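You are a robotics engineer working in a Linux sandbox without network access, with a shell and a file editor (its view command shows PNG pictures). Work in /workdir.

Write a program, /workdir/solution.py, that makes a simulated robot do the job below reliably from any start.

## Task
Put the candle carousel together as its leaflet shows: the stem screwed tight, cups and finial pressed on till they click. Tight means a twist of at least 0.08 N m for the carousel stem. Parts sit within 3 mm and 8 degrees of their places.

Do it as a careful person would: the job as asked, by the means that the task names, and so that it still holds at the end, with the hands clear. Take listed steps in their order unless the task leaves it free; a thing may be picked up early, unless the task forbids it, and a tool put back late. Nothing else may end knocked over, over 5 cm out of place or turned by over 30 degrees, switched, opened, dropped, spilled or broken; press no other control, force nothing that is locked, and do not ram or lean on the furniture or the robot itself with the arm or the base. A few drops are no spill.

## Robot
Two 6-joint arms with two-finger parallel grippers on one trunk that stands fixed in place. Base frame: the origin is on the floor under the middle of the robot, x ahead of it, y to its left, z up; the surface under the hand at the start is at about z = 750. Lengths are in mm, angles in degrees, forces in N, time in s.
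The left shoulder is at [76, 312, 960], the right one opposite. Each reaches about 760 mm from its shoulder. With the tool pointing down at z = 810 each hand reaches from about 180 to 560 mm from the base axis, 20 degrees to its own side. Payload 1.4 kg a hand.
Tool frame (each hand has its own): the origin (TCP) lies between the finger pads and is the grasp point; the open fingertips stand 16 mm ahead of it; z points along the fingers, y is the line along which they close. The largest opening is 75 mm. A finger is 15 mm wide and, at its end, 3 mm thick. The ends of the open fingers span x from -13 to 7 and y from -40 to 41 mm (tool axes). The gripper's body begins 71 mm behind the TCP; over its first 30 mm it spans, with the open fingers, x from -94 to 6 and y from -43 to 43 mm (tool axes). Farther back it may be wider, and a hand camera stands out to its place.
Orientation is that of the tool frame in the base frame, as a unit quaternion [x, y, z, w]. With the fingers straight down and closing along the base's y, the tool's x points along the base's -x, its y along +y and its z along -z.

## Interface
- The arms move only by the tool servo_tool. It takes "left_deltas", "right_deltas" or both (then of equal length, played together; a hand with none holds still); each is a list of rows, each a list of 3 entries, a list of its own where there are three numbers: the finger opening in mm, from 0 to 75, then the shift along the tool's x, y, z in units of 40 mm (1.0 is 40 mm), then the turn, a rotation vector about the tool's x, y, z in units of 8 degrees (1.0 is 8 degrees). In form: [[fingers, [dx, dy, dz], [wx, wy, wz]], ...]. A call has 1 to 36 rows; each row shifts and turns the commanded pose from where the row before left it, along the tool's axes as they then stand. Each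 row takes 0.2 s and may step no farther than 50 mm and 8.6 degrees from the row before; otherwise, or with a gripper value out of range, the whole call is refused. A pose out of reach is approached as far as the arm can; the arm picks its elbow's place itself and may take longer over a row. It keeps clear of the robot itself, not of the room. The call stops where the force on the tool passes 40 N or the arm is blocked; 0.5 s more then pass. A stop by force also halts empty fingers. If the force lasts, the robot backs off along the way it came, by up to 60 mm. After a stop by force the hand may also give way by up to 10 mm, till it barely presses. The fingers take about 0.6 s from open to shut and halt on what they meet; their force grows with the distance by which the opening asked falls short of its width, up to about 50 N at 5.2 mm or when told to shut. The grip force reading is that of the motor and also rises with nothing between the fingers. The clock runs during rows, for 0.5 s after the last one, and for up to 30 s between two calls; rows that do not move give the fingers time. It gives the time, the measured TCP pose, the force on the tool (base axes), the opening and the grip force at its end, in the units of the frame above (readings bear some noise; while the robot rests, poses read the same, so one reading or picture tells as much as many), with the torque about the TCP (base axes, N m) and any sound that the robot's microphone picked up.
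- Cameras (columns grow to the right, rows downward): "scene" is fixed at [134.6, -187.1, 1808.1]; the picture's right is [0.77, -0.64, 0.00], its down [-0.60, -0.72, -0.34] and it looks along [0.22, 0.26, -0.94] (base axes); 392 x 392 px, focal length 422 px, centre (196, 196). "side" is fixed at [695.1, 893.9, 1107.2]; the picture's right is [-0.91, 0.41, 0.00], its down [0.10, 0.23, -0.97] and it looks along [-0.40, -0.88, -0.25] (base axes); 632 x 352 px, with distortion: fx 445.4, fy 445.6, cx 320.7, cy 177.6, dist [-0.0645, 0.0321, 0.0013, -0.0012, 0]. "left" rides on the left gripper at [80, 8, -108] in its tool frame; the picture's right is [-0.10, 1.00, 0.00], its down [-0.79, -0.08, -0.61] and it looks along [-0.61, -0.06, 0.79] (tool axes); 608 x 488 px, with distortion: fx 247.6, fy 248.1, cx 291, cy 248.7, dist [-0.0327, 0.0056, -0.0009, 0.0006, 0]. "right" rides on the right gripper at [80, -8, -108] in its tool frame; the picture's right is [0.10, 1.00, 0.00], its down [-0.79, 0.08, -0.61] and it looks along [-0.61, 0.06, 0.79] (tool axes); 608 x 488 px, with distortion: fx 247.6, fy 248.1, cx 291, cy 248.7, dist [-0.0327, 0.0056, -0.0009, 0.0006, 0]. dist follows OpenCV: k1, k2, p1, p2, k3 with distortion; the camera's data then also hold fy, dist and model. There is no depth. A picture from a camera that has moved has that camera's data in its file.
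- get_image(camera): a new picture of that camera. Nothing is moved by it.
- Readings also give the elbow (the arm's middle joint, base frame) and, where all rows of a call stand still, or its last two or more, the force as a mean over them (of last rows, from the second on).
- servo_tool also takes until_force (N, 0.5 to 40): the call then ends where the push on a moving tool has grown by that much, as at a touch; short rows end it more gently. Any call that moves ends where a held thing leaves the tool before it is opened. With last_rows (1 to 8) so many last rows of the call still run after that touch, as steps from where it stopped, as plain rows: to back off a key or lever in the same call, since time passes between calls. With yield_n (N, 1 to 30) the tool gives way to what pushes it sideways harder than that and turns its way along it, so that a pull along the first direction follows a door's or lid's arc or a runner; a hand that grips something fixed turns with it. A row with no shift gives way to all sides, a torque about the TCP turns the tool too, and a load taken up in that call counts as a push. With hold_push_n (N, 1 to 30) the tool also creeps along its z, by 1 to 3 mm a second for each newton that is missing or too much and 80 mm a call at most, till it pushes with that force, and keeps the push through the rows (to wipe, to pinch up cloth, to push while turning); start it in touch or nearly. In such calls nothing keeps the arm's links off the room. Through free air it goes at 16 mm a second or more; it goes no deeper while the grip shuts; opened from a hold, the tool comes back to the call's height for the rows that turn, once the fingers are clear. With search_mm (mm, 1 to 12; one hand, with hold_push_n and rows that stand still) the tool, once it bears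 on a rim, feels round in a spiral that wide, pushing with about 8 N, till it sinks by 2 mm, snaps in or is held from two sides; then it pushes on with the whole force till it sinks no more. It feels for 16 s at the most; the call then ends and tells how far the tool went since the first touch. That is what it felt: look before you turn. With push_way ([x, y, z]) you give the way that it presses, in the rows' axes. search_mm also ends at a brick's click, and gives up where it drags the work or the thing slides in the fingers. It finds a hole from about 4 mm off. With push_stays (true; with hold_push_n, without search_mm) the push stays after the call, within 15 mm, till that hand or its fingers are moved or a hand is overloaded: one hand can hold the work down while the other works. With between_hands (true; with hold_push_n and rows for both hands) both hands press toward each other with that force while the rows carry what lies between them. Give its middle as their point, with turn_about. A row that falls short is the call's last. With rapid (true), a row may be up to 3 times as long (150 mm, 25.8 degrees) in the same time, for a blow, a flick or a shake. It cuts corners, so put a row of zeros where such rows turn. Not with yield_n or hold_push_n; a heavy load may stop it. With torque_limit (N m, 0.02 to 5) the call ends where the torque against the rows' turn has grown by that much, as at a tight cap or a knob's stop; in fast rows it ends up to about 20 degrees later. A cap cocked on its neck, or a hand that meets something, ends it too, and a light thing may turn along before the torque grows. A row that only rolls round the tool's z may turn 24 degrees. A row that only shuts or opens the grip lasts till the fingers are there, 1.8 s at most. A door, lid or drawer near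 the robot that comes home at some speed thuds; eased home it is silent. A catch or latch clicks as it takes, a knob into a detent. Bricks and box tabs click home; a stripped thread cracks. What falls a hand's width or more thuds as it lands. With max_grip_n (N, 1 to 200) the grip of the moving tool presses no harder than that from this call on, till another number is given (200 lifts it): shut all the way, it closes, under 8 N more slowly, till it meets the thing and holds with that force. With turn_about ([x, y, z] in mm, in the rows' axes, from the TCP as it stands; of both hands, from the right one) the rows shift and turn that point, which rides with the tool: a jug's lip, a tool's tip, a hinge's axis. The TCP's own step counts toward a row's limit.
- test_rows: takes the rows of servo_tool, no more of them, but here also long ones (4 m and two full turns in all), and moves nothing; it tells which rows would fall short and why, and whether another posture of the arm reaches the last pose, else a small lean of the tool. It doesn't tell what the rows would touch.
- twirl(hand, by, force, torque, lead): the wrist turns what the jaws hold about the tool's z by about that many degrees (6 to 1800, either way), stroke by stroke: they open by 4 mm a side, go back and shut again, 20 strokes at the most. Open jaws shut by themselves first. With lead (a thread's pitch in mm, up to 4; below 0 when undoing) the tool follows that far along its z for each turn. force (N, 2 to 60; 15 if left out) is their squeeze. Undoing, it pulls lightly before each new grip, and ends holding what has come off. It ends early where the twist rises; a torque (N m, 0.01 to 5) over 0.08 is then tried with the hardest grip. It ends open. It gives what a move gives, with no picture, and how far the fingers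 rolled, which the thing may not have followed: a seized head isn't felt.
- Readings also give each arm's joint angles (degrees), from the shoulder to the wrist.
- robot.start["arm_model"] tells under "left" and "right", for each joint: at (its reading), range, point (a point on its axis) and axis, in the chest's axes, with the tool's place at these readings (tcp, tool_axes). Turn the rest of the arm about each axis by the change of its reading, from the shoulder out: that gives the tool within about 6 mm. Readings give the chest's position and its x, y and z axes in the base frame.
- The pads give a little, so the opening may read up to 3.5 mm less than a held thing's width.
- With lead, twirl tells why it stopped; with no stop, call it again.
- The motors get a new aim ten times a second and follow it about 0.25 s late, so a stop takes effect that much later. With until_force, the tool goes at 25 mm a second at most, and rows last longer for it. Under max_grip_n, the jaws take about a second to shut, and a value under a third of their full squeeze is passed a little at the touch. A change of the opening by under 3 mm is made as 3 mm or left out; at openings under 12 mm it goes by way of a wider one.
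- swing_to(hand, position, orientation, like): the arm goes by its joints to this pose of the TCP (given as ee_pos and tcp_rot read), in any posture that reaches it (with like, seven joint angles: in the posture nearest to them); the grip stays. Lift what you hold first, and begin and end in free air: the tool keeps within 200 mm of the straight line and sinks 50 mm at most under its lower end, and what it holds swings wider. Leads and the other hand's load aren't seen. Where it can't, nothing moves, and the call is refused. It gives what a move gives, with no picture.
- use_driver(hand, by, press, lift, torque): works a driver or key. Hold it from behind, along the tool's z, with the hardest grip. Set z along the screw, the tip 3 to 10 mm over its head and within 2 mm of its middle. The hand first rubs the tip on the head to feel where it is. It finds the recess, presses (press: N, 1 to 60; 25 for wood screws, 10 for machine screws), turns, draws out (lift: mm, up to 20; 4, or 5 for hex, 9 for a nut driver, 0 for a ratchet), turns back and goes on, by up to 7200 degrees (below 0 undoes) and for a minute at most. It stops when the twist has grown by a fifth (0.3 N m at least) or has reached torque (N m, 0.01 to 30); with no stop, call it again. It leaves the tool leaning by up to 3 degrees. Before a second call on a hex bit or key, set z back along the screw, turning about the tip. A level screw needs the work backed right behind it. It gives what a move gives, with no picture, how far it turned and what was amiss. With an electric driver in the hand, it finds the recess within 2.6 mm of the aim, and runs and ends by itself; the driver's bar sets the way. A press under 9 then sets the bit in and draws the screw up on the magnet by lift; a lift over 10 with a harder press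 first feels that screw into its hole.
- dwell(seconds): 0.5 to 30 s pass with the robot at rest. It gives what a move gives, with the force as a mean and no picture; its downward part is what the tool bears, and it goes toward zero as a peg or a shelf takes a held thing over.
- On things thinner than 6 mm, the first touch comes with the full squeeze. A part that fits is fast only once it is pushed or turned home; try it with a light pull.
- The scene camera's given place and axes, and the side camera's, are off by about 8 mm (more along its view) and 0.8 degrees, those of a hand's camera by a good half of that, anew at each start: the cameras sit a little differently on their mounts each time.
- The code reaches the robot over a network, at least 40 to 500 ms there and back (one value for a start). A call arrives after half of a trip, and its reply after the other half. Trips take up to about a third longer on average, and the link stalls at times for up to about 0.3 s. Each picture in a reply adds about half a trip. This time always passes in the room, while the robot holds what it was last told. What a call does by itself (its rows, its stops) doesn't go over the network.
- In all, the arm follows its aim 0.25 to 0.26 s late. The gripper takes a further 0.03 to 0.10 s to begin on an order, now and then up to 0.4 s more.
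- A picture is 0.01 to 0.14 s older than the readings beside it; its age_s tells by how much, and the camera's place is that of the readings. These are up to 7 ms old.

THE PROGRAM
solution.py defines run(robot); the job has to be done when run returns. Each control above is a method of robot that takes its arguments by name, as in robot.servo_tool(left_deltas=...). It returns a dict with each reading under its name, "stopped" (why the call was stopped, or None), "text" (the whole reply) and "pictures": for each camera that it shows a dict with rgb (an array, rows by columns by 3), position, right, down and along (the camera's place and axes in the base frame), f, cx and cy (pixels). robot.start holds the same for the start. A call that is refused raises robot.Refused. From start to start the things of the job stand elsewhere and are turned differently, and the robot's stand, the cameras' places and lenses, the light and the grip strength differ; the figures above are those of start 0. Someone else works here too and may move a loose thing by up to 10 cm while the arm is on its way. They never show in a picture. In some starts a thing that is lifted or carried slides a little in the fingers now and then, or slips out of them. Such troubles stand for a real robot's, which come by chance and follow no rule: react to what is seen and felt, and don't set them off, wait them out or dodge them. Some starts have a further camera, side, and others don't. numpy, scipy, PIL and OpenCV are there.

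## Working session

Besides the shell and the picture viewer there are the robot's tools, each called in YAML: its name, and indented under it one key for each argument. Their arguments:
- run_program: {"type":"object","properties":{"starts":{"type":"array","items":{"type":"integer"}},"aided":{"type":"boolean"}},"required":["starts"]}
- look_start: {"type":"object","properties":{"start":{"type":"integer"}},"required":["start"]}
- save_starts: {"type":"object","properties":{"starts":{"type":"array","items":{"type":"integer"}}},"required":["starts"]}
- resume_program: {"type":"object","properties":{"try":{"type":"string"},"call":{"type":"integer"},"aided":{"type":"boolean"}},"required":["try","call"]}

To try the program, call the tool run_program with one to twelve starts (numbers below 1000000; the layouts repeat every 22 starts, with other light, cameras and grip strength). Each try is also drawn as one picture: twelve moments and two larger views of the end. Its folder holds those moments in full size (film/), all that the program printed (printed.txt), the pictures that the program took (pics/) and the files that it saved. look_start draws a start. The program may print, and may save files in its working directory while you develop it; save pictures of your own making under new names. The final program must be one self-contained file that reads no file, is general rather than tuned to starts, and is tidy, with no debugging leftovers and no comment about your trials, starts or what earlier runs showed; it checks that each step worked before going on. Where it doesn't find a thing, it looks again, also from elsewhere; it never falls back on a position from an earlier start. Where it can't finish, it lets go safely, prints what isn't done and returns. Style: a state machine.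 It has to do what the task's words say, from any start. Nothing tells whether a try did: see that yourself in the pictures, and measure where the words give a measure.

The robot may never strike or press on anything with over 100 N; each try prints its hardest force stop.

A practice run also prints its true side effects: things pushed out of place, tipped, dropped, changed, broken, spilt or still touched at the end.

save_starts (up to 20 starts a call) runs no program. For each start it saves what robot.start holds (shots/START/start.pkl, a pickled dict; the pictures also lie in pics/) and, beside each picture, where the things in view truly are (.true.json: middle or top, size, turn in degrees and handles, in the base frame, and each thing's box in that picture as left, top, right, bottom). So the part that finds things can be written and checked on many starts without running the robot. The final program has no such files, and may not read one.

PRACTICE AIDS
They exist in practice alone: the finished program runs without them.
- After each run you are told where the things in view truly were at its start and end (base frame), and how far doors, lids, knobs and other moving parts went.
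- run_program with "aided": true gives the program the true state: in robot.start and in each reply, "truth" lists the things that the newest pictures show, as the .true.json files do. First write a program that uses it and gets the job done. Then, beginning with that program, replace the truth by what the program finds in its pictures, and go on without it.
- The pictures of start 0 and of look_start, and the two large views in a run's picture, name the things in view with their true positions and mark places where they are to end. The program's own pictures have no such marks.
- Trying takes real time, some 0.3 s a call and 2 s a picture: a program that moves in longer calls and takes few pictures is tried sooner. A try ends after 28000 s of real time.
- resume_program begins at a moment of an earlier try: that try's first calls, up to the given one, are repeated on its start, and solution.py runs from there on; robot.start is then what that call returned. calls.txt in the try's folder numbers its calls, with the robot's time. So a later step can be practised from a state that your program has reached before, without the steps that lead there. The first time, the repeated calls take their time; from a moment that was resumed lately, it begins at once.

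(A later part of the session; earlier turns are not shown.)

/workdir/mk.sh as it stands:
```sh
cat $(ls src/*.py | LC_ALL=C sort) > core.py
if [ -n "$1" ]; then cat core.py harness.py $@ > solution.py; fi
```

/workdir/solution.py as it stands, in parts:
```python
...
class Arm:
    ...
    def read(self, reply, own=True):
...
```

```bash
cd /workdir && cat src/d_arm.py; cat aid.py x11.py harness.py sm.sh fl.sh t25.py
```

```text
# ---------------------------------------------------------------- the arms

class Trouble(Exception):
    """A step did not go as planned."""


class Blocked(Trouble):
    """The arm has stayed far behind its command."""


class Astray(Trouble):
    """The plinth is not where it was."""


class Chain:
    """The six joints of an arm: a turret, three pitch joints, a wrist yaw and a roll."""

    def __init__(self, model, chest):
        real = [i for i, axis in enumerate(model['axis']) if length(axis) > 0.5]
        self.real = real
        self.rest, self.range = np.array(model['at'])[real], np.array(model['range'])[real]
        self.origins, self.axes = np.array(model['point'])[real] + chest, unit(np.array(model['axis'])[real])
        self.tool = pose(np.array(model['tcp']) + chest, turn(rotvec(np.array(model['tool_axes']).T)))
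        square = self.rest + np.array([0, 0, 0, 0, 90 - self.rest[4], 0])
        self.tool, self.origins, self.axes = self.links(square)
        self.rest = square
        self.plane = np.c_[unit(np.cross(self.axes[1], Z)), Z]
        wrist = self.origins[5] + self.axes[5] * ((self.origins[4] - self.origins[5]) @ self.axes[5])
        self.wrist = apply(inverse(self.tool), wrist)
        self.wrist_axes = np.c_[self.axes[1], self.axes[4], np.cross(self.axes[1], self.axes[4])]
        self.bones = np.diff(np.vstack([self.origins[:4], wrist]), axis=0) @ self.plane @ [1, 1j]

    def links(self, joints):
        """The tool's pose, and a point and the direction of each joint's axis."""
        moved, origins, axes = np.eye(4), [], []
        for origin, axis, angle in zip(self.origins, self.axes, joints - self.rest):
            origins.append(apply(moved, origin))
            axes.append(moved[:3, :3] @ axis)
            about = turn(axis * angle)
            moved = moved @ pose(origin - about @ origin, about)
        return moved @ self.tool, np.array(origins), np.array(axes)

    def forward(self, joints):
        return self.links(joints)[0]

    def refine(self, joints, tool):
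        """The joint angles that agree best with rounded readings of both the joints and the tool."""
        at, origins, axes = self.links(joints)
        rates = np.c_[np.radians(np.cross(axes, at[:3, 3] - origins)), axes]
        return joints + np.linalg.solve(rates @ rates.T + np.eye(6), rates @ twist_between(at, tool))

    def load(self, joints):
        """The lever of the hand's weight about each joint, in units of 100 mm."""
        tool, origins, axes = self.links(joints)
        return (np.cross(apply(tool, [-40, 0, -120]) - origins, -Z) * axes).sum(axis=1) / 100

    def solve(self, goals):
        """The joint angles for poses of the tool, elbow up; nan where one is too far."""
        axes = goals[..., :3, :3]
        wrist = axes @ self.wrist + goals[..., :3, 3] - self.origins[0]
        turret = np.arctan2(wrist[..., 1], wrist[..., 0]) - np.radians(bearing(self.plane[:, 0]))
        back = Rotation.from_rotvec(-turret[..., None] * Z).as_matrix()
        m = self.wrist_axes.T @ back @ axes @ self.tool[:3, :3].T @ self.wrist_axes
        pitch, yaw = np.arctan2(-m[..., 1, 2], m[..., 2, 2]), np.arcsin(np.clip(m[..., 0, 2], -1, 1))
        roll = np.arctan2(-m[..., 0, 1], m[..., 0, 0]) * np.sign(self.wrist_axes[:, 2] @ self.axes[5])
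        shoulder, upper, fore, cuff = self.bones
        span = (back @ wrist[..., None])[..., 0] @ self.plane @ [1, 1j] - shoulder - cuff * np.exp(-1j * pitch)
        cosine = (abs(span) ** 2 + abs(upper) ** 2 - abs(fore) ** 2) / (2 * abs(span) * abs(upper))
        raised = span / abs(span) * abs(upper) * np.exp(1j * np.arccos(np.clip(cosine, -1, 1)))
        lift, bend = np.angle(upper / raised), np.angle(fore / (span - raised))
        turns = np.stack([turret * self.axes[0, 2], lift, bend - lift, pitch - bend, yaw, roll], axis=-1)
        middle = self.range.mean(axis=1)
        joints = (self.rest + np.degrees(turns) - middle + 180) % 360 - 180 + middle
        return np.where(np.abs(cosine)[..., None] < 1, joints, np.nan)

    def margin(self, joints):
        """Degrees left before the nearest joint limit or the stretched elbow."""
        elbow = joints[..., 2] - self.rest[2] + np.degrees(np.angle(self.bones[1] / self.bones[2]))
        limits = np.minimum(joints - self.range[:, 0], self.range[:, 1] - joints).min(axis=-1)
        return np.nan_to_num(np.minimum(limits, (elbow - 14) / 2), nan=-99)

    def limb(self, joints):
        """Points along the middle of the arm, from the wrist to the shoulder."""
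        origins = self.links(joints)[1]
        return np.vstack([np.linspace(origins[4], origins[3], 3), np.linspace(origins[3], origins[2], 8)[1:],
                          np.linspace(origins[2], origins[1], 6)[1:-1]])


class Errors:
    """How an arm's readings differ from the truth: joint offsets, sag and the camera's mount."""

    MEAN = np.r_[np.zeros(6), 0, 0.12, 0, 0.3, 0.1, 0, np.zeros(6)]
    SPREAD = np.r_[1.0, 1.2, 1.2, 1.6, 1.6, 1.6, 0.01, 0.12, 0.15, 0.3, 0.2, 0.01, 4, 3, 4, 0.35, 0.35, 0.35]
    PLAY = np.array([0.19, 0, 0, 0, 0.09, 0.09])

    def __init__(self, chain, mount):
        self.chain, self.mount, self.values = chain, mount, self.MEAN.copy()

    def bend(self, joints, values):
        return values[:6] + values[6:12] * self.chain.load(joints)

    def tool(self, joints, values=None):
        return self.chain.forward(joints + self.bend(joints, self.values if values is None else values))

    def camera(self, joints, values=None):
        return self.tool(joints, values) @ nudged(self.mount, (self.values if values is None else values)[12:])

    def joints(self, tool):
        true = self.chain.solve(tool)
        return true if np.isnan(true).any() else true - self.bend(true - self.values[:6], self.values)


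class Drag:
    """Learns how far each joint's command has to lead it, against friction and against weight."""

    MEAN = np.array([[0.4, 0, 0], [1.2, 0, -0.05], [1.1, 0, -0.1], [0.95, 0, -1.2], [0.75, 0, -0.8], [0.75, 0, 0]])
    SPREAD = np.array([[0.1, 0.05, 0], [0.3, 0.3, 0.1], [0.3, 0.3, 0.1], [0.25, 0.2, 0.6], [0.2, 0.1, 0.6], [0.2, 0.1, 0]])

    def __init__(self, chain):
        self.chain, self.values = chain, self.MEAN.copy()
        self.covers = [np.diag(spread ** 2) for spread in self.SPREAD]

    def terms(self, joints, way):
        return np.c_[way * np.ones(6), np.ones(6), self.chain.load(joints)]

    def lead(self, joints, way):
        return (self.terms(joints, way) * self.values).sum(axis=1)

    def learn(self, joints, way, misses):
        misses, terms = np.clip(misses, -0.6, 0.6), self.terms(joints, way)
        for j in np.flatnonzero(np.abs(way) > 0.99):
            cover = self.covers[j] + np.diag((self.MEAN[j, 0] * np.array([0.04, 0.06, 0])) ** 2)
            gain = cover @ terms[j] / (terms[j] @ cover @ terms[j] + (0.2 * self.MEAN[j, 0]) ** 2)
            self.values[j] += gain * misses[j]
            self.covers[j] = cover - np.outer(gain, terms[j] @ cover)


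def pose_of_camera(picture):
    axes = np.array([picture['right'], picture['down'], picture['along']]).T
    return pose(picture['position'], turn(rotvec(axes)))


class Arm:
    """Moves one hand in true coordinates, and makes up for the friction and give of its joints."""

    STIFFNESS = np.array([1.4, 1.4, 1.4, 0.175, 0.175, 0.175])

    def __init__(self, robot, side):
        self.robot, self.side, self.partner = robot, side, None
        self.opening, self.weight, self.moves, self.clicked = 75.0, 0.0, 0, False
        self.chain = Chain(robot.start['arm_model'][side], np.array(robot.start['chest position']))
        self.sign = np.sign(self.chain.origins[0, 1])
        self.links = np.array(robot.start[side + '_joint angles'])[self.chain.real]
        self.read(robot.start)
        self.command, self.aimed, self.drag = self.measured, self.joints, Drag(self.chain)
        self.kick, self.lens, self.laden = np.full((6, 2), 1.5), robot.start['pictures'][side], None
        self.errors = Errors(self.chain, inverse(self.measured) @ pose_of_camera(robot.start['pictures'][side]))

    def read(self, reply, own=True):
        self.reply, self.width = reply, reply[self.side + '_width']
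        measured = pose(reply[self.side + '_ee_pos'], Rotation.from_quat(reply[self.side + '_tcp_rot']).as_matrix())
        self.joints = self.chain.refine(np.array(reply[self.side + '_joint angles'])[self.chain.real], measured)
        self.measured = self.chain.forward(self.joints)
        self.links = np.clip(self.links, self.joints - Errors.PLAY, self.joints + Errors.PLAY)
        self.clicked |= own and any(sound in str(reply.get('heard')) for sound in ('snap', 'click'))
        if own and 'commanded pose is now the measured' in reply['text']:
            self.command, self.aimed = self.measured, self.joints
        return reply

    @property
    def tool(self):
        return self.errors.tool(self.links)

    @property
    def camera(self):
        return self.errors.camera(self.links)

    @property
    def hand(self):
        return hand_at(self.side, round(self.width))

    @property
    def body(self):
        """The hand, with the part that it carries."""
        return self.laden or self.hand

    def raised(self, joints, height, folded=0):
        """The posture drawn in toward the shoulder by a share, then lifted by it to a height."""
        joints = joints + folded * np.r_[0, np.array([0, 100, 50]) - joints[1:4], 0, 0]
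        while self.chain.forward(joints)[2, 3] < height and joints[1] > -60:
            joints = joints - np.eye(6)[1]
        return joints

    def over(self, tool, height):
        """The pose from which the shoulder alone lowers the tool by a height to the given one."""
        joints = self.errors.joints(tool)
        return self.errors.tool(joints + np.eye(6)[1] * height / self.rates(ORIGIN, joints)[1, 2])

    def look(self):
        picture = self.robot.get_image(camera=self.side)['pictures'][self.side]
        view = View(picture, self.camera, [(arm.hand, arm.tool) for arm in (self, self.partner)])
        view.arm, view.links = self, self.links
        return view

    def regain(self):
        """Makes the present pose the commanded one: rows are relative, and their small errors add up."""
        here, joints, self.moves = self.measured, self.joints, 0
        try:
            self.read(self.robot.swing_to(hand=self.side, position=list(here[:3, 3]),
                                          orientation=list(Rotation.from_matrix(here[:3, :3]).as_quat())))
        except self.robot.Refused:
            return
        self.command, self.aimed = here, joints

    def aim(self, aims, pause=1, **options):
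        """Leads the command through these joint angles, in rows that are short enough."""
        path = [self.aimed]
        for goal in np.clip(aims, self.chain.range[:, 0] + 0.7, self.chain.range[:, 1] - 0.7):
            start = path[-1]
            change = twist_between(self.chain.forward(start), self.chain.forward(goal))
            count = int(max(length(change[:3]) / 44, length(change[3:]) / 7.8) + 1)
            path += [start + (goal - start) * (i + 1) / count for i in range(count)]
        path = path[1:] + path[-1:] * pause
        for first in range(0, len(path), 36):
            rows = []
            for joints in path[first:first + 36]:
                goal = self.chain.forward(joints)
                step = inverse(self.command) @ goal
                rows.append([self.opening, list(step[:3, 3] / 40), list(rotvec(step[:3, :3]) / 8)])
                self.command, self.aimed = goal, joints
            reply = self.read(self.robot.servo_tool(**{self.side + '_deltas': rows}, **options))
            self.partner.read(reply, own=False)
            self.moves += 1
            if 'out of reach' in reply['text']:
                self.regain()
                raise Trouble('the ' + self.side + ' arm fell short')
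            if reply['stopped']:
                raise (Blocked if 'blocked' in reply['stopped'] else Trouble)(reply['stopped'])
        return self.reply

    def steer(self, waypoints, stride=30, free=True, **options):
        """Leads the joints through waypoints against their friction, and lets them rest at the end."""
        if np.isnan(waypoints).any():
            raise Trouble('out of reach')
        if free and self.moves > 20 and np.abs(waypoints[-1] - self.links).max() > 10:
            self.regain()
        path, last = [], self.links
        for joints in waypoints:
            shift = length(self.chain.forward(joints)[:3, 3] - self.chain.forward(last)[:3, 3])
            count = int(max(shift / stride, np.abs(joints - last).max() / 5) + 1)
            path += [last + (joints - last) * (i + 1) / count for i in range(count)]
            last = joints
        aims, last, slack, way = [], self.links, self.joints - self.links, np.zeros(6)
        for joints in path:
            share = np.clip((joints - last) / 0.03, -1, 1)
            way, slack = way * (1 - np.abs(share)) + share, slack * (1 - np.abs(share)) + share * Errors.PLAY
            aims.append(joints + slack + self.lead(joints, way))
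            last = joints
        reply = self.aim(aims + aims[-1:] * 3 + [last + slack + self.lead(last, 0)], **options)
        if free:
            self.drag.learn(self.joints, way, aims[-1] - self.joints - self.lead(self.joints, way))
        return reply

    def line(self, start, goal, step=20):
        """Joint angles along the straight way between two true poses."""
        change = twist_between(start, goal)
        count = int(max(length(change[:3]) / step, length(change[3:]) / 5) + 1)
        return [self.errors.joints(nudged(start, change * (i + 1) / count)) for i in range(count)]

    def slide(self, goal, step=20, **options):
        return self.steer(self.line(self.tool, goal, step), **options)

    def rates(self, point, joints=None):
        """How far a point of the tool frame moves for one degree of each joint."""
        tool, origins, axes = self.chain.links(self.links if joints is None else joints)
        return np.radians(np.cross(axes, apply(tool, point) - origins))

    def strain(self, point, force, joints=None):
        """How far each joint's command has to lead for a point of the tool frame to exert force."""
        return np.degrees(self.rates(point, joints)) @ force / 1000 / self.STIFFNESS

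    def lead(self, joints, way):
        return self.drag.lead(joints, way) + self.strain(np.zeros(3), Z * self.weight, joints)

    def relax(self, **options):
        """Lets each joint's command rest where the joint stands."""
        return self.aim([self.joints + self.lead(self.joints, 0)], pause=2, **options)

    def step(self, changes, **options):
        """Turns some joints by small angles, {joint: degrees}, and leaves the others as they are."""
        return self.steer([self.links + [changes.get(j, 0) for j in range(6)]], stride=4, **options)

    def tap(self, changes):
        """Like step, but by a short pulse, which moves a sticking joint in finer steps."""
        before, rest = self.links, self.joints + self.lead(self.joints, 0)
        angles = np.array([changes.get(j, 0) for j in range(6)])
        way, sides = np.sign(angles), (np.arange(6), (angles > 0).astype(int))
        slack = np.abs(self.links + way * Errors.PLAY - self.joints)
        pulse = self.drag.values[:, 0] * self.kick[sides] + 2.5 * (np.abs(angles) + slack)
        pulse = np.minimum(pulse, 38 / np.maximum(np.linalg.norm(self.rates(ORIGIN), axis=1), 1))
        self.aim([rest + way * pulse, rest], pause=0)
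        gain = np.abs(way) * np.clip(1.5 * way * (angles - self.links + before), -0.4, 0.25)
        self.kick[sides] = np.clip(self.kick[sides] + gain, 0.8, [2.4, 2.4, 2.4, 3.5, 3.5, 3.5])

    def trim(self, point, goal, tolerance=0.5, tries=14):
        """Turns the wrist till the shoulder alone would lower a point of the tool frame onto goal."""
        for left in range(tries, -1, -1):
            rates, miss = self.rates(point), goal - apply(self.tool, point)
            level = lambda v: (v - rates[1] * v[2] / rates[1, 2])[:2]
            wrist = np.array([level(rates[3]), level(rates[4])])
            if length(level(miss)) < tolerance or not left:
                return length(level(miss))
            need = np.linalg.solve(wrist @ wrist.T + 0.1 * np.eye(2), wrist @ level(miss))
            changes = {joint: angle for joint, angle, rate in zip((3, 4), need, wrist)
                       if abs(angle) * length(rate) > 0.6 * tolerance}
            (self.step if np.abs(need).max() > 0.7 else self.tap)(changes)

    def lower(self, point, by, **options):
        """Lowers a point of the tool frame by the shoulder alone."""
        return self.step({1: -by / self.rates(point)[1, 2]}, **options)

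    def settle(self, point, goal, tolerance=1.0):
        """Brings a point of the tool frame down onto goal from a little above it."""
        self.trim(point, goal, tolerance)
        for _ in range(8):
            above = apply(self.tool, point)[2] - goal[2]
            if above > 9:
                self.lower(point, above - 4)
            elif abs(above) > tolerance:
                self.tap({1: -np.clip(above, -3, 3) / self.rates(point)[1, 2]})
            elif self.trim(point, goal, tolerance, 0) > tolerance:
                self.trim(point, goal, tolerance, 4)
            else:
                break
        return length(apply(self.tool, point) - goal)

    def pressing(self, point, force):
        """The command under which a point of the tool frame exerts a force."""
        lead = self.strain(point, force)
        return lead + self.joints + self.lead(self.joints, np.clip(lead / self.drag.values[:, 0], -1, 1) * np.eye(6)[1])

    def push(self, point, down, rub=0.0, aside=ORIGIN, then=None):
        """Presses down while a sideways force of `rub` circles twice; the force is eased to `then` at the end."""
        full = self.pressing(point, aside - down * Z)
        circles = [full + self.strain(point, rub * min(angle / 480, 1) * heading(angle))
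                   for angle in range(120, 840, 60) if rub]
        easing = [] if then is None else [full, *np.linspace(full, self.pressing(point, -then * Z), 5)]
        return self.aim([*np.linspace(self.aimed, full, 3)[1:], *circles, full, *easing], pause=2)

    def grip(self, opening, **options):
        self.opening = float(opening)
        return self.relax(**options)


KIND={'carousel candle':CANDLES,'carousel stem':STEMS,'candle cup':CUPS,'wooden fir tree':TREES,'vane wheel':WHEELS,'finial':FINIALS}
def desc(m):
    if m is None: return 'NONE'
    f=lambda T:'%d/%d'%(bearing(T[:3,2]) if abs(T[2,2])<.999 else 0,angle_between(T[:3,2],-Z))
    return '%s c%.0f l%d a%d %s>%s'%(m.arm.side[0],m.cost,angle_between(m.hold.held[:3,2],-Z)*np.sign(m.hold.held[0,2]),m.hold.point[2],f(m.pick),f(m.place))
def vlog(views): return [({k:w for k,w in v.picture.items() if k!='rgb'},v.camera,[(h.side,h.width,m) for h,m in v.hands]) for v in views]
def note(job,*a,views=None,part=None,survey=None):
    r=job.robot; tr=''
    if survey is not None: LOG.append(dict(views=vlog(survey),plinth=job.scene.plinth,truth=r.start.get('truth'),marks=dict(job.calibration.marks),sheet=job.scene.sheet,loose=[(t.kind.name,t.pose) for t in job.scene.loose]))
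    if views is not None:
        K=[k for k in KIND.values() if k.name==a[1]][0] if a[0]=='check' else job.thing.kind
        LOG.append((r.n,a[0],vlog(views),K.name,part,job.scene.plinth,[(t.kind.name,t.pose) for t in job.scene.fitted]))
        T=[t for t in r.truth or [] if KIND.get(t['name']) is K]; P=[t for t in r.truth or [] if 'plinth' in t['name']]
        if T:
            t=min(T,key=lambda t:length(t['centre']-apply(part,K.middle))); tr='T %s %d %d'%([int(c) for c in t['centre']],t['yaw'],t['tilt'])
        if P: tr+=' P %s %d'%([int(c) for c in P[0]['centre'][:2]],P[0]['yaw'])
    print(r.n,*a,tr)
class Saver(pickle.Pickler):
    def persistent_id(s,o):
        if isinstance(o,Spy): return 'robot'
        if isinstance(o,type) and o.__module__==Job.__module__: return ('class',o.__name__)
        if isinstance(o,Kind): return o.name
        if isinstance(o,Step): return LEAFLET.index(o)
        if isinstance(o,np.ndarray) and o.size>100000: return 'big'
        if isinstance(o,Hand): return ('hand',o.side,o.width)
def mark(job,state):
    import io
    if state in ('choose','carry','search','recover','watch','review','press'):
        f=io.BytesIO(); Saver(f).dump({**job.__dict__,'views':[]}); LOG.append(dict(n=job.robot.n,state=state,job=f.getvalue()))
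    if state not in ('turn','regrip','enter','aim'): print(job.robot.n,'>',state,'cpu %d'%time.process_time())
    if STOP(job,state): raise SystemExit
def revive(blob,robot):
    import io
    class L(pickle.Unpickler):
        def persistent_load(s,p):
            if p=='robot': return robot
            if p=='big': return np.zeros((488,608,3),np.uint8)
            if isinstance(p,int): return LEAFLET[p]
            if isinstance(p,tuple): return globals()[p[1]] if p[0]=='class' else Hand(p[1],p[2])
            return [k for k in KIND.values() if k.name==p][0]
    job=Job.__new__(Job); job.__dict__=L(io.BytesIO(blob)).load()
    if job.arm.laden is not None: job.arm.laden=Hand(job.arm.side,job.arm.width,apply(job.held,job.thing.kind.points))
    return job
def experiment(robot):
    try: Job(robot).run()
    except SystemExit: pass
    print('end cpu',time.process_time())
STOP=lambda job,state:False
STOP=lambda job,state:job.robot.n>1300 or job.tries['search']>14 or job.tries['recover']>8
import pickle,traceback,sys,time
np.set_printoptions(precision=2,suppress=True,linewidth=220)
LOG=[]
class Spy:
    def __init__(s,robot): s.r=robot; s.start=robot.start; s.Refused=robot.Refused; s.n=0; s.k=0; s.truth=robot.start.get('truth')
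    def __getattr__(s,name):
        f=getattr(s.r,name)
        def call(**kw):
            r=f(**kw); s.n+=1
            if r.get('truth'): s.truth=r['truth']
            CALLS.append((s.n,name,kw,{k:v for k,v in r.items() if k!='pictures'}))
            if name=='get_image': r['pictures'][kw['camera']]['k']=s.k; s.k+=1
            return r
        return call
CALLS=[]
def head(r): return ' | '.join(l for l in r['text'].split('\n') if not l.startswith(('left joints','right joints','left_','right_','chest','t:')))
def run(robot):
    out=sys.stdout; sys.stdout=open('out.txt','w',buffering=1)
    try: experiment(Spy(robot))
    except Exception: traceback.print_exc(file=sys.stdout); print('CRASH',file=out)
    finally:
        pickle.dump(LOG,open('log.pkl','wb')); pickle.dump((None,CALLS),open('calls.pkl','wb')); sys.stdout=out
for d in runs/$1_*; do echo "== $d $(tail -1 $d/out.txt)"; grep -n '^[a-z_]*: \|^Not\|Traceback\|Error' $d/out.txt | cut -c1-140; grep ' choose [a-z]' $d/out.txt | awk '{printf "%s:%s ",$1,$3}'; echo; done
grep -v ' > \(sight\|grasp\|carry\|watch\|release\|sink\|inspect\|choose\|press\|lay\)' runs/$1/out.txt | grep -v '  sight\| anchor\|trim\|survey [lr]\| turned ' | sed 's/ P \[.*//; s/ own \[[^]]*\]//; s/  */ /g' | cut -c1-130
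from off import *
import core,sys
core.note=lambda *a,**k:None; core.desc=desc
for i in map(int,sys.argv[1:]):
    J=offline(i); S=J.scene; out=[]
    S.loose=[t for t in S.loose if t.kind is not CANDLES]
    while J.todo:
        if J.todo[0].kind is CANDLES: S.fitted.append(Thing(CANDLES,pose(J.todo[0].seat),J.todo[0])); continue
        t0=time.process_time(); K=J.todo[0].kind
        try: J.choose()
        except Trouble as e:
            out.append('**FAIL %s %.0fs'%(K.name,time.process_time()-t0)); th=[t for t in S.loose if t.kind is K]
            if th: S.loose.remove(th[0]); out[-1]+=' T%d'%th[0].tilt
            S.fitted.append(Thing(K,pose(J.step.seat),J.step)); continue
        th=J.thing; dt=time.process_time()-t0
        out.append(K.name[:4]+('CRUDE' if J.move.hold.crude else '')+(' T%d '%th.tilt if th.tilt>5 else ' ')+desc(J.move)+(' %.0fs'%dt if dt>3 else ''))
        if J.site.aimed: S.loose.remove(th); S.fitted.append(Thing(K,pose(J.step.seat),J.step))
        else: th.pose=J.site.pose; out[-1]+=' RELAY T%d'%th.tilt
        if len(out)>40: break
    print(i,S.plinth[:2,3].round(),'|',' | '.join(out),flush=True)
```

```bash
cd /workdir && sh mk.sh aid.py x11.py && python -c "import ast;ast.parse(open('solution.py').read())"
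```

```text
(no output)
```

run_program:
  starts: [45,46,48,49,51,56]
  aided: true

```text
start 45: the program ran to its end; ended at 1255 s after 581 calls; force stops 0; side effects: none; picture: runs/033_start45/film.png
truly, at the start (base frame, mm): carousel plinth middle [496.0, 41.0, 766.0], turned -88.0 degrees; carousel candle middle [422.0, 325.0, 798.0], turned 90.0 degrees; carousel candle middle [512.0, 325.0, 798.0], turned 90.0 degrees; carousel candle middle [422.0, 375.0, 798.0], turned 90.0 degrees; carousel candle middle [512.0, 375.0, 798.0], turned 90.0 degrees; wooden fir tree middle [480.0, -269.0, 795.0], turned 127.0 degrees; wooden fir tree middle [427.0, -225.0, 795.0], turned -90.0 degrees; vane wheel middle [467.0, -145.0, 776.0], turned -90.0 degrees; candle cup middle [453.0, 192.0, 780.0], turned 163.0 degrees; candle cup middle [401.0, 240.0, 780.0], turned -173.0 degrees; candle cup middle [450.0, 286.0, 780.0], turned 174.0 degrees; candle cup middle [507.0, 270.0, 780.0], turned 90.0 degrees; carousel stem middle [427.0, -275.0, 836.0], turned -90.0 degrees; finial middle [374.0, -253.0, 758.0], turned 138.0 degrees; trimmings board middle [467.0, -195.0, 762.0], turned -180.0 degrees; candle board middle [467.0, 295.0, 767.0], turned 0.0 degrees
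truly, at the end (base frame, mm): carousel plinth middle [498.0, 41.0, 766.0], turned -88.0 degrees; carousel candle middle [422.0, 325.0, 798.0], turned 90.0 degrees; carousel candle middle [512.0, 325.0, 798.0], turned 90.0 degrees; carousel candle middle [422.0, 375.0, 798.0], turned 90.0 degrees; carousel candle middle [512.0, 375.0, 798.0], turned 90.0 degrees; wooden fir tree middle [480.0, -269.0, 795.0], turned 127.0 degrees; wooden fir tree middle [427.0, -225.0, 795.0], turned -90.0 degrees; vane wheel middle [467.0, -145.0, 776.0], turned -90.0 degrees; candle cup middle [547.0, -5.0, 784.0], turned 156.0 degrees; candle cup middle [321.0, 50.0, 765.0], turned -175.0 degrees; candle cup middle [450.0, 286.0, 780.0], turned 174.0 degrees; candle cup middle [507.0, 270.0, 780.0], turned 90.0 degrees; carousel stem middle [498.0, 41.0, 841.0], turned -8.0 degrees; finial middle [374.0, -253.0, 758.0], turned 138.0 degrees; candle board middle [467.0, 295.0, 767.0], turned 0.0 degrees; trimmings board middle [467.0, -195.0, 762.0], turned 180.0 degrees

start 46: the program ran to its end; ended at 1736 s after 766 calls; force stops 0; side effects: none; picture: runs/033_start46/film.png
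truly, at the start (base frame, mm): carousel plinth middle [484.0, 50.0, 766.0], turned -90.0 degrees; carousel candle middle [422.0, 325.0, 798.0], turned 90.0 degrees; carousel candle middle [512.0, 325.0, 798.0], turned 90.0 degrees; carousel candle middle [422.0, 375.0, 798.0], turned 90.0 degrees; carousel candle middle [512.0, 375.0, 798.0], turned 90.0 degrees; wooden fir tree middle [507.0, -275.0, 795.0], turned -90.0 degrees; wooden fir tree middle [427.0, -225.0, 795.0], turned -90.0 degrees; vane wheel middle [467.0, -145.0, 776.0], turned -90.0 degrees; candle cup middle [429.0, 161.0, 765.0], turned 57.0 degrees; candle cup middle [492.0, 191.0, 780.0], turned 171.0 degrees; candle cup middle [427.0, 270.0, 780.0], turned 90.0 degrees; candle cup middle [507.0, 270.0, 780.0], turned 90.0 degrees; carousel stem middle [427.0, -275.0, 836.0], turned -90.0 degrees; finial middle [371.0, -253.0, 758.0], turned 169.0 degrees; candle board middle [467.0, 295.0, 767.0], turned 0.0 degrees; blue gym shorts middle [370.0, 748.0, 785.0], its own corners (two of the hem, then the upper outer ends) [[401.0, 791.0, 755.0], [303.0, 771.0, 755.0], [304.0, 809.0, 774.0], [380.0, 858.0, 756.0]], the middle of its top edge [284.0, 746.0, 807.0], 21% lying open
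truly, at the end (base frame, mm): carousel plinth middle [482.0, 52.0, 766.0], turned -94.0 degrees; carousel candle middle [430.0, 8.0, 815.0], turned -53.0 degrees; carousel candle middle [438.0, 103.0, 815.0], turned 57.0 degrees; carousel candle middle [533.0, 96.0, 815.0], turned 26.0 degrees; carousel candle middle [526.0, 1.0, 815.0], turned 28.0 degrees; wooden fir tree middle [477.0, -18.0, 799.0], turned -53.0 degrees; wooden fir tree middle [487.0, 121.0, 799.0], turned -83.0 degrees; vane wheel middle [482.0, 52.0, 891.0], turned -96.0 degrees; candle cup middle [430.0, 7.0, 784.0], turned 115.0 degrees; candle cup middle [437.0, 103.0, 784.0], turned -19.0 degrees; candle cup middle [526.0, 0.0, 784.0], turned 67.0 degrees; candle cup middle [533.0, 96.0, 784.0], turned -81.0 degrees; carousel stem middle [482.0, 52.0, 841.0], turned -3.0 degrees; finial middle [482.0, 52.0, 917.0], turned -85.0 degrees; candle board middle [467.0, 295.0, 767.0], turned 0.0 degrees; trimmings board middle [467.0, -195.0, 762.0], turned -180.0 degrees

start 48: the program ran to its end; ended at 1762 s after 804 calls; force stops 0; side effects: none; picture: runs/033_start48/film.png
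truly, at the start (base frame, mm): carousel plinth middle [491.0, 97.0, 766.0], turned -90.0 degrees; carousel candle middle [422.0, 375.0, 798.0], turned 90.0 degrees; carousel candle middle [512.0, 375.0, 798.0], turned 90.0 degrees; carousel candle middle [422.0, 425.0, 798.0], turned 90.0 degrees; carousel candle middle [512.0, 425.0, 798.0], turned 90.0 degrees; wooden fir tree middle [469.0, -216.0, 795.0], turned -97.0 degrees; wooden fir tree middle [427.0, -175.0, 795.0], turned -90.0 degrees; vane wheel middle [467.0, -95.0, 776.0], turned -90.0 degrees; candle cup middle [396.0, 220.0, 766.0], turned -177.0 degrees; candle cup middle [507.0, 260.0, 780.0], turned 90.0 degrees; candle cup middle [372.0, 312.0, 765.0], turned 77.0 degrees; candle cup middle [509.0, 307.0, 780.0], turned -97.0 degrees; carousel stem middle [427.0, -225.0, 836.0], turned -90.0 degrees; finial middle [621.0, -211.0, 758.0], turned 0.0 degrees; candle board middle [467.0, 345.0, 767.0], turned 0.0 degrees; trimmings board middle [467.0, -145.0, 762.0], turned -180.0 degrees
truly, at the end (base frame, mm): carousel plinth middle [487.0, 99.0, 766.0], turned -97.0 degrees; carousel candle middle [444.0, 152.0, 815.0], turned 53.0 degrees; carousel candle middle [434.0, 57.0, 815.0], turned -66.0 degrees; carousel candle middle [529.0, 46.0, 815.0], turned 43.0 degrees; carousel candle middle [540.0, 142.0, 815.0], turned 33.0 degrees; wooden fir tree middle [479.0, 29.0, 799.0], turned -74.0 degrees; wooden fir tree middle [494.0, 168.0, 799.0], turned -57.0 degrees; vane wheel middle [487.0, 99.0, 891.0], turned -85.0 degrees; candle cup middle [433.0, 57.0, 784.0], turned 30.0 degrees; candle cup middle [529.0, 46.0, 784.0], turned 73.0 degrees; candle cup middle [444.0, 152.0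, 784.0], turned 141.0 degrees; candle cup middle [540.0, 141.0, 784.0], turned 97.0 degrees; carousel stem middle [487.0, 99.0, 841.0], turned -57.0 degrees; finial middle [487.0, 99.0, 917.0], turned -174.0 degrees; candle board middle [467.0, 345.0, 767.0], turned 0.0 degrees; trimmings board middle [467.0, -145.0, 762.0], turned -180.0 degrees
truly, parts that move: green mailer right front ear turns from 90 (shut) to 0 (open) degrees: -0 at the start, -0 to -0 on the way, -0 at the end

start 49: the program ran to its end; ended at 2161 s after 839 calls; force stops 0; side effects: none; picture: runs/033_start49/film.png
truly, at the start (base frame, mm): carousel plinth middle [484.0, 100.0, 766.0], turned -90.0 degrees; carousel candle middle [428.0, 375.0, 798.0], turned 88.0 degrees; carousel candle middle [518.0, 372.0, 798.0], turned 88.0 degrees; carousel candle middle [429.0, 425.0, 798.0], turned 88.0 degrees; carousel candle middle [519.0, 422.0, 798.0], turned 88.0 degrees; wooden fir tree middle [522.0, -169.0, 795.0], turned -98.0 degrees; wooden fir tree middle [427.0, -175.0, 795.0], turned -90.0 degrees; vane wheel middle [467.0, -77.0, 776.0], turned -14.0 degrees; candle cup middle [404.0, 242.0, 780.0], turned 67.0 degrees; candle cup middle [476.0, 218.0, 766.0], turned 9.0 degrees; candle cup middle [400.0, 309.0, 780.0], turned -176.0 degrees; candle cup middle [486.0, 328.0, 780.0], turned 130.0 degrees; carousel stem middle [427.0, -225.0, 836.0], turned -90.0 degrees; finial middle [465.0, -187.0, 774.0], turned 35.0 degrees; trimmings board middle [467.0, -145.0, 762.0], turned -180.0 degrees; candle board middle [472.0, 344.0, 767.0], turned -2.0 degrees
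truly, at the end (base frame, mm): carousel plinth middle [480.0, 101.0, 766.0], turned -97.0 degrees; carousel candle middle [427.0, 60.0, 815.0], turned -79.0 degrees; carousel candle middle [439.0, 155.0, 815.0], turned 62.0 degrees; carousel candle middle [522.0, 48.0, 815.0], turned 50.0 degrees; carousel candle middle [534.0, 143.0, 815.0], turned 10.0 degrees; wooden fir tree middle [472.0, 32.0, 799.0], turned -66.0 degrees; wooden fir tree middle [489.0, 170.0, 799.0], turned -58.0 degrees; vane wheel middle [481.0, 101.0, 891.0], turned 17.0 degrees; candle cup middle [534.0, 143.0, 784.0], turned 148.0 degrees; candle cup middle [427.0, 60.0, 784.0], turned 90.0 degrees; candle cup middle [439.0, 155.0, 784.0], turned -24.0 degrees; candle cup middle [522.0, 48.0, 784.0], turned 80.0 degrees; carousel stem middle [480.0, 101.0, 841.0], turned -58.0 degrees; finial middle [480.0, 101.0, 917.0], turned -158.0 degrees; candle board middle [472.0, 344.0, 767.0], turned -2.0 degrees; trimmings board middle [467.0, -145.0, 762.0], turned 180.0 degrees

start 51: the program ran to its end; ended at 1049 s after 468 calls; force stops 0; side effects: none; picture: runs/033_start51/film.png
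truly, at the start (base frame, mm): carousel plinth middle [500.0, 94.0, 766.0], turned -89.0 degrees; carousel candle middle [425.0, 379.0, 798.0], turned 92.0 degrees; carousel candle middle [515.0, 382.0, 798.0], turned 92.0 degrees; carousel candle middle [423.0, 429.0, 798.0], turned 92.0 degrees; carousel candle middle [513.0, 432.0, 798.0], turned 92.0 degrees; wooden fir tree middle [583.0, -145.0, 763.0], turned -103.0 degrees; wooden fir tree middle [427.0, -175.0, 795.0], turned -90.0 degrees; vane wheel middle [467.0, -95.0, 776.0], turned -90.0 degrees; candle cup middle [416.0, 223.0, 766.0], turned -2.0 degrees; candle cup middle [488.0, 214.0, 764.0], turned 126.0 degrees; candle cup middle [456.0, 330.0, 780.0], turned 90.0 degrees; candle cup middle [511.0, 327.0, 780.0], turned 92.0 degrees; carousel stem middle [427.0, -225.0, 836.0], turned -90.0 degrees; finial middle [471.0, -188.0, 774.0], turned 56.0 degrees; candle board middle [470.0, 351.0, 767.0], turned 2.0 degrees; blue gym shorts middle [370.0, 798.0, 785.0], its own corners (two of the hem, then the upper outer ends) [[401.0, 841.0, 755.0], [303.0, 821.0, 755.0], [304.0, 859.0, 774.0], [380.0, 908.0, 756.0]], the middle of its top edge [284.0, 796.0, 807.0], 21% lying open
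truly, at the end (base frame, mm): carousel plinth middle [493.0, 96.0, 766.0], turned -100.0 degrees; carousel candle middle [425.0, 379.0, 798.0], turned 92.0 degrees; carousel candle middle [515.0, 382.0, 798.0], turned 92.0 degrees; carousel candle middle [423.0, 429.0, 798.0], turned 92.0 degrees; carousel candle middle [513.0, 432.0, 798.0], turned 92.0 degrees; wooden fir tree middle [583.0, -145.0, 763.0], turned -103.0 degrees; wooden fir tree middle [427.0, -175.0, 795.0], turned -90.0 degrees; vane wheel middle [467.0, -95.0, 776.0], turned -90.0 degrees; candle cup middle [454.0, 152.0, 784.0], turned 51.0 degrees; candle cup middle [488.0, 214.0, 764.0], turned 126.0 degrees; candle cup middle [549.0, 135.0, 784.0], turned -99.0 degrees; candle cup middle [532.0, 41.0, 784.0], turned -5.0 degrees; carousel stem middle [493.0, 96.0, 841.0], turned -59.0 degrees; finial middle [470.0, -187.0, 774.0], turned 144.0 degrees; trimmings board middle [467.0, -145.0, 762.0], turned -180.0 degrees; candle board middle [470.0, 351.0, 767.0], turned 2.0 degrees

start 56: the program ran to its end; ended at 868 s after 309 calls; force stops 0; side effects: none; picture: runs/033_start56/film.png
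truly, at the start (base frame, mm): carousel plinth middle [553.0, -59.0, 766.0], turned -90.0 degrees; carousel candle middle [472.0, 225.0, 798.0], turned 90.0 degrees; carousel candle middle [562.0, 225.0, 798.0], turned 90.0 degrees; carousel candle middle [472.0, 275.0, 798.0], turned 90.0 degrees; carousel candle middle [562.0, 275.0, 798.0], turned 90.0 degrees; wooden fir tree middle [383.0, -210.0, 763.0], turned -86.0 degrees; wooden fir tree middle [396.0, -314.0, 763.0], turned -81.0 degrees; vane wheel middle [542.0, -243.0, 776.0], turned 2.0 degrees; candle cup middle [504.0, 61.0, 765.0], turned 173.0 degrees; candle cup middle [563.0, 117.0, 780.0], turned -95.0 degrees; candle cup middle [451.0, 182.0, 780.0], turned -51.0 degrees; candle cup middle [557.0, 170.0, 780.0], turned 90.0 degrees; carousel stem middle [477.0, -375.0, 836.0], turned -90.0 degrees; finial middle [603.0, -337.0, 758.0], turned -148.0 degrees; trimmings board middle [517.0, -295.0, 762.0], turned -180.0 degrees; blue gym shorts middle [420.0, 648.0, 785.0], its own corners (two of the hem, then the upper outer ends) [[451.0, 691.0, 755.0], [353.0, 671.0, 755.0], [354.0, 709.0, 774.0], [430.0, 758.0, 756.0]], the middle of its top edge [334.0, 646.0, 807.0], 21% lying open
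truly, at the end (base frame, mm): carousel plinth middle [553.0, -59.0, 766.0], turned -90.0 degrees; carousel candle middle [472.0, 225.0, 798.0], turned 90.0 degrees; carousel candle middle [562.0, 225.0, 798.0], turned 90.0 degrees; carousel candle middle [472.0, 275.0, 798.0], turned 90.0 degrees; carousel candle middle [562.0, 275.0, 798.0], turned 90.0 degrees; wooden fir tree middle [383.0, -210.0, 763.0], turned -86.0 degrees; wooden fir tree middle [396.0, -314.0, 763.0], turned -81.0 degrees; vane wheel middle [542.0, -243.0, 776.0], turned 2.0 degrees; candle cup middle [504.0, 61.0, 765.0], turned 173.0 degrees; candle cup middle [563.0, 117.0, 780.0], turned -95.0 degrees; candle cup middle [451.0, 182.0, 780.0], turned -51.0 degrees; candle cup middle [557.0, 170.0, 780.0], turned 90.0 degrees; carousel stem middle [543.0, -425.0, 768.0], turned 112.0 degrees; finial middle [603.0, -337.0, 758.0], turned -148.0 degrees; trimmings board middle [517.0, -295.0, 762.0], turned 180.0 degrees; blue gym shorts middle [420.0, 648.0, 785.0], its own corners (two of the hem, then the upper outer ends) [[451.0, 691.0, 755.0], [353.0, 671.0, 755.0], [354.0, 709.0, 774.0], [430.0, 758.0, 756.0]], the middle of its top edge [334.0, 646.0, 807.0], 21% lying open
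```

```bash
cd /workdir && sh sm.sh 033
```

```text
== runs/033_start45 end cpu 148.617857572
109:grasp: the fingers have missed the cup
33:choose 33:stem 296:choose 296:cup 307:choose 307:cup 328:choose 328:cup 401:choose 401:cup 436:choose 436:cup 452:choose 452:cup 462:choose 462:cup 472:choose 472:cup 487:choose 487:cup 501:choose 501:cup 515:choose 515:cup 530:choose 530:cup 544:choose 544:cup 558:choose 558:cup 573:choose 573:cup 579:choose 579:cup 
== runs/033_start46 end cpu 226.961582597
321:grasp: the fingers have missed the finial
32:choose 32:stem 301:choose 301:cup 335:choose 335:cup 366:choose 366:cup 374:choose 374:cup 405:choose 405:cup 445:choose 445:tree 480:choose 480:tree 513:choose 513:candle 553:choose 553:candle 590:choose 590:candle 626:choose 626:candle 660:choose 660:vane 694:choose 694:finial 727:choose 727:finial 758:choose 
== runs/033_start48 end cpu 265.232773893
340:grasp: the fingers have missed the finial
371:press: the finial does not click
56:choose 56:stem 330:choose 330:cup 360:choose 360:cup 389:choose 389:cup 420:choose 420:cup 432:choose 432:cup 463:choose 463:tree 497:choose 497:tree 532:choose 532:candle 568:choose 568:candle 602:choose 602:candle 636:choose 636:candle 673:choose 673:vane 704:choose 704:finial 712:choose 712:finial 726:choose 726:finial 747:choose 747:finial 796:choose 
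== runs/033_start49 end cpu 283.047946707
32:choose 32:stem 295:choose 295:cup 327:choose 327:cup 379:choose 379:cup 405:choose 405:cup 431:choose 431:cup 467:choose 467:tree 504:choose 504:tree 539:choose 539:candle 578:choose 578:candle 615:choose 615:candle 655:choose 655:candle 698:choose 698:vane 735:choose 735:finial 791:choose 791:finial 799:choose 799:finial 831:choose 
== runs/033_start51 end cpu 143.724294398
163:choose: no way to bring a cup
167:choose: no way to bring a cup
171:choose: no way to bring a cup
175:choose: no way to bring a cup
179:choose: no way to bring a cup
183:choose: no way to bring a cup
187:choose: no way to bring a cup
191:choose: no way to bring a cup
195:choose: no way to bring a cup
56:choose 56:stem 340:choose 340:cup 372:choose 372:cup 407:choose 407:cup 436:choose 440:choose 444:choose 448:choose 452:choose 456:choose 460:choose 464:choose 468:choose 
== runs/033_start56 end cpu 215.074128992
39:grasp: stopped in row 9 (right hand): the held thing left the tool; the commanded pose is now the measured one
184:Not done: stem, cup, cup, cup, cup, tree, tree, candle, candle, candle, candle, vane wheel, finial
32:choose 32:stem 
```

```bash
cd /workdir && sh fl.sh 033_start45 | tail -70
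```

```text
33 surveyed 
33 > search cpu 49
33 choose stem [ 430. -274. 823.] 0 r c5 l-39 a2 -19/40>62/39 seat 5 
37 above 0.78 [ 1.1 -2.1 0. -0.3 -0. -0. ] T [427, -275, 836] -90 0
41 grip 1.1 22.8 53.4 
46 hover m [0.91 0.74 0.77] miss [ 7.3 6.46 28.04] lean [-2.45 -0.39] T [500, 46, 870] -8 2
61 landed m [0.99 1. 0.74] miss [ 1.47 -2.48 8.55] lean [-0.23 1.61] T [496, 40, 851] -8 2
65 hover m [0.98 1. 0.76] miss [-0.04 -3.67 14.59] lean [0.01 1.65] T [495, 39, 856] -8 2
72 landed m [0.93 0.88 0.78] miss [0.85 1.11 2.09] lean [ 0.33 -0.1 ] T [497, 41, 845] -7 0
293 tight m [0.89 0.7 0.76] miss [ 0.16 0.17 -0.42] lean [-0.5 -0.51] T [498, 41, 841] -8 0
296 choose cup [453. 197. 779.] 0 r c26 l-39 a10 49/40>41/40 seat 26 
301 above 0.0 [ 0.7 -1.5 -0.2 0. 0. 0. ] T [457, 222, 780] 165 0
302 > search cpu 67
307 found cup 0.79 [454. 220. 779.] 0 
307 choose cup [398. 240. 782.] 0 r c27 l-39 a10 60/39>41/40 seat 27 
313 above 0.84 [-3.4 1.7 -0.6 -0.1 0. 0. ] T [401, 240, 780] -173 0
grasp: the fingers have missed the cup
324 > recover cpu 74
328 > search cpu 74
328 choose cup [394. 241. 782.] 0 r c29 l-39 a7 60/39>51/40 seat 29 
332 above 0.68 [-0.2 1.7 -0.9 0.1 0.1 0. ] T [408, 254, 780] -164 0
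342 grip 7.3 18.0 53.0 
348 hover m [0.76 0.82 0.49] miss [11.27 2.09 18.5 ] lean [3.91 4.17] T [555, -7, 806] 178 3
353 hover m [0.8 0.86 0.54] miss [ 4.74 2.49 21.66] lean [-1.38 -2.51] T [552, -9, 807] -132 9
380 landed m [0.75 0.87 0.58] miss [-1.9 -9.14 6.22] lean [ 0.2 24.13] T [546, -12, 791] -132 9
384 hover m [0.79 0.85 0.61] miss [-2.01 -8.98 15.63] lean [ 0.46 24.12] T [546, -12, 800] -132 9
398 laid 0.54 [-0.7 -1.2 -1.2 -8.8 0.2 -5. ] 
401 choose cup [450. 222. 783.] 0 r c30 l-50 a10 50/49>42/50 seat 30 
405 above 0.78 [-0.3 1.7 -0.8 0.1 0. -0. ] T [457, 222, 780] 165 0
415 grip 3.1 16.8 53.0 
421 hover m [0.75 0.82 0.45] miss [ 5.93 -0.59 19.55] lean [-2.03 -1.55] T [554, -5, 804] 156 3
431 landed m [0.73 0.83 0.46] miss [-1.19 -0.35 1. ] lean [-0.02 -0.74] T [547, -5, 785] 157 1
432 press 13 [0. 0.31 1.99] None None 
433 press 17 [0.3 0.44 0.19] None snap 
436 choose cup [502. 270. 782.] 0 l c16 l0 a7 0/0>0/0 seat 16 
439 > search cpu 94
452 found cup 0.88 [504. 274. 779.] 0 
452 choose cup [445. 287. 782.] 0 l c16 l0 a7 0/0>0/0 seat 16 
454 > search cpu 99
462 found cup 0.75 [446. 288. 780.] 0 
462 choose cup [446. 288. 780.] 0 l c16 l0 a7 0/0>0/0 seat 16 
464 > search cpu 102
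472 found cup 0.71 [446. 290. 780.] 0 
472 choose cup [504. 274. 779.] 0 l c16 l0 a7 0/0>0/0 seat 16 
474 > search cpu 106
487 found cup 0.88 [504. 275. 779.] 0 
487 choose cup [504. 275. 779.] 0 l c16 l0 a7 0/0>0/0 seat 16 
489 > search cpu 111
501 found cup 0.88 [504. 275. 780.] 0 
501 choose cup [504. 275. 780.] 0 l c16 l0 a7 0/0>0/0 seat 16 
503 > search cpu 116
515 found cup 0.88 [504. 275. 779.] 0 
515 choose cup [504. 275. 779.] 0 l c16 l0 a7 0/0>0/0 seat 16 
517 > search cpu 122
530 found cup 0.89 [504. 275. 780.] 0 
530 choose cup [504. 275. 780.] 0 l c16 l0 a7 0/0>0/0 seat 16 
532 > search cpu 128
544 found cup 0.88 [504. 274. 779.] 0 
544 choose cup [504. 274. 779.] 0 l c16 l0 a7 0/0>0/0 seat 16 
546 > search cpu 133
558 found cup 0.88 [503. 274. 779.] 0 
558 choose cup [503. 274. 779.] 0 l c16 l0 a7 0/0>0/0 seat 16 
560 > search cpu 138
573 found cup 0.88 [504. 275. 779.] 0 
573 choose cup [504. 275. 779.] 0 l c16 l0 a7 0/0>0/0 seat 16 
575 > search cpu 144
579 found cup 0.45 [544. 104. 785.] 108 
579 choose cup [446. 290. 780.] 0 l c36 l-19 a13 90/20>22/19 seat 36 
581 > search cpu 148
end cpu 148.617857572
```

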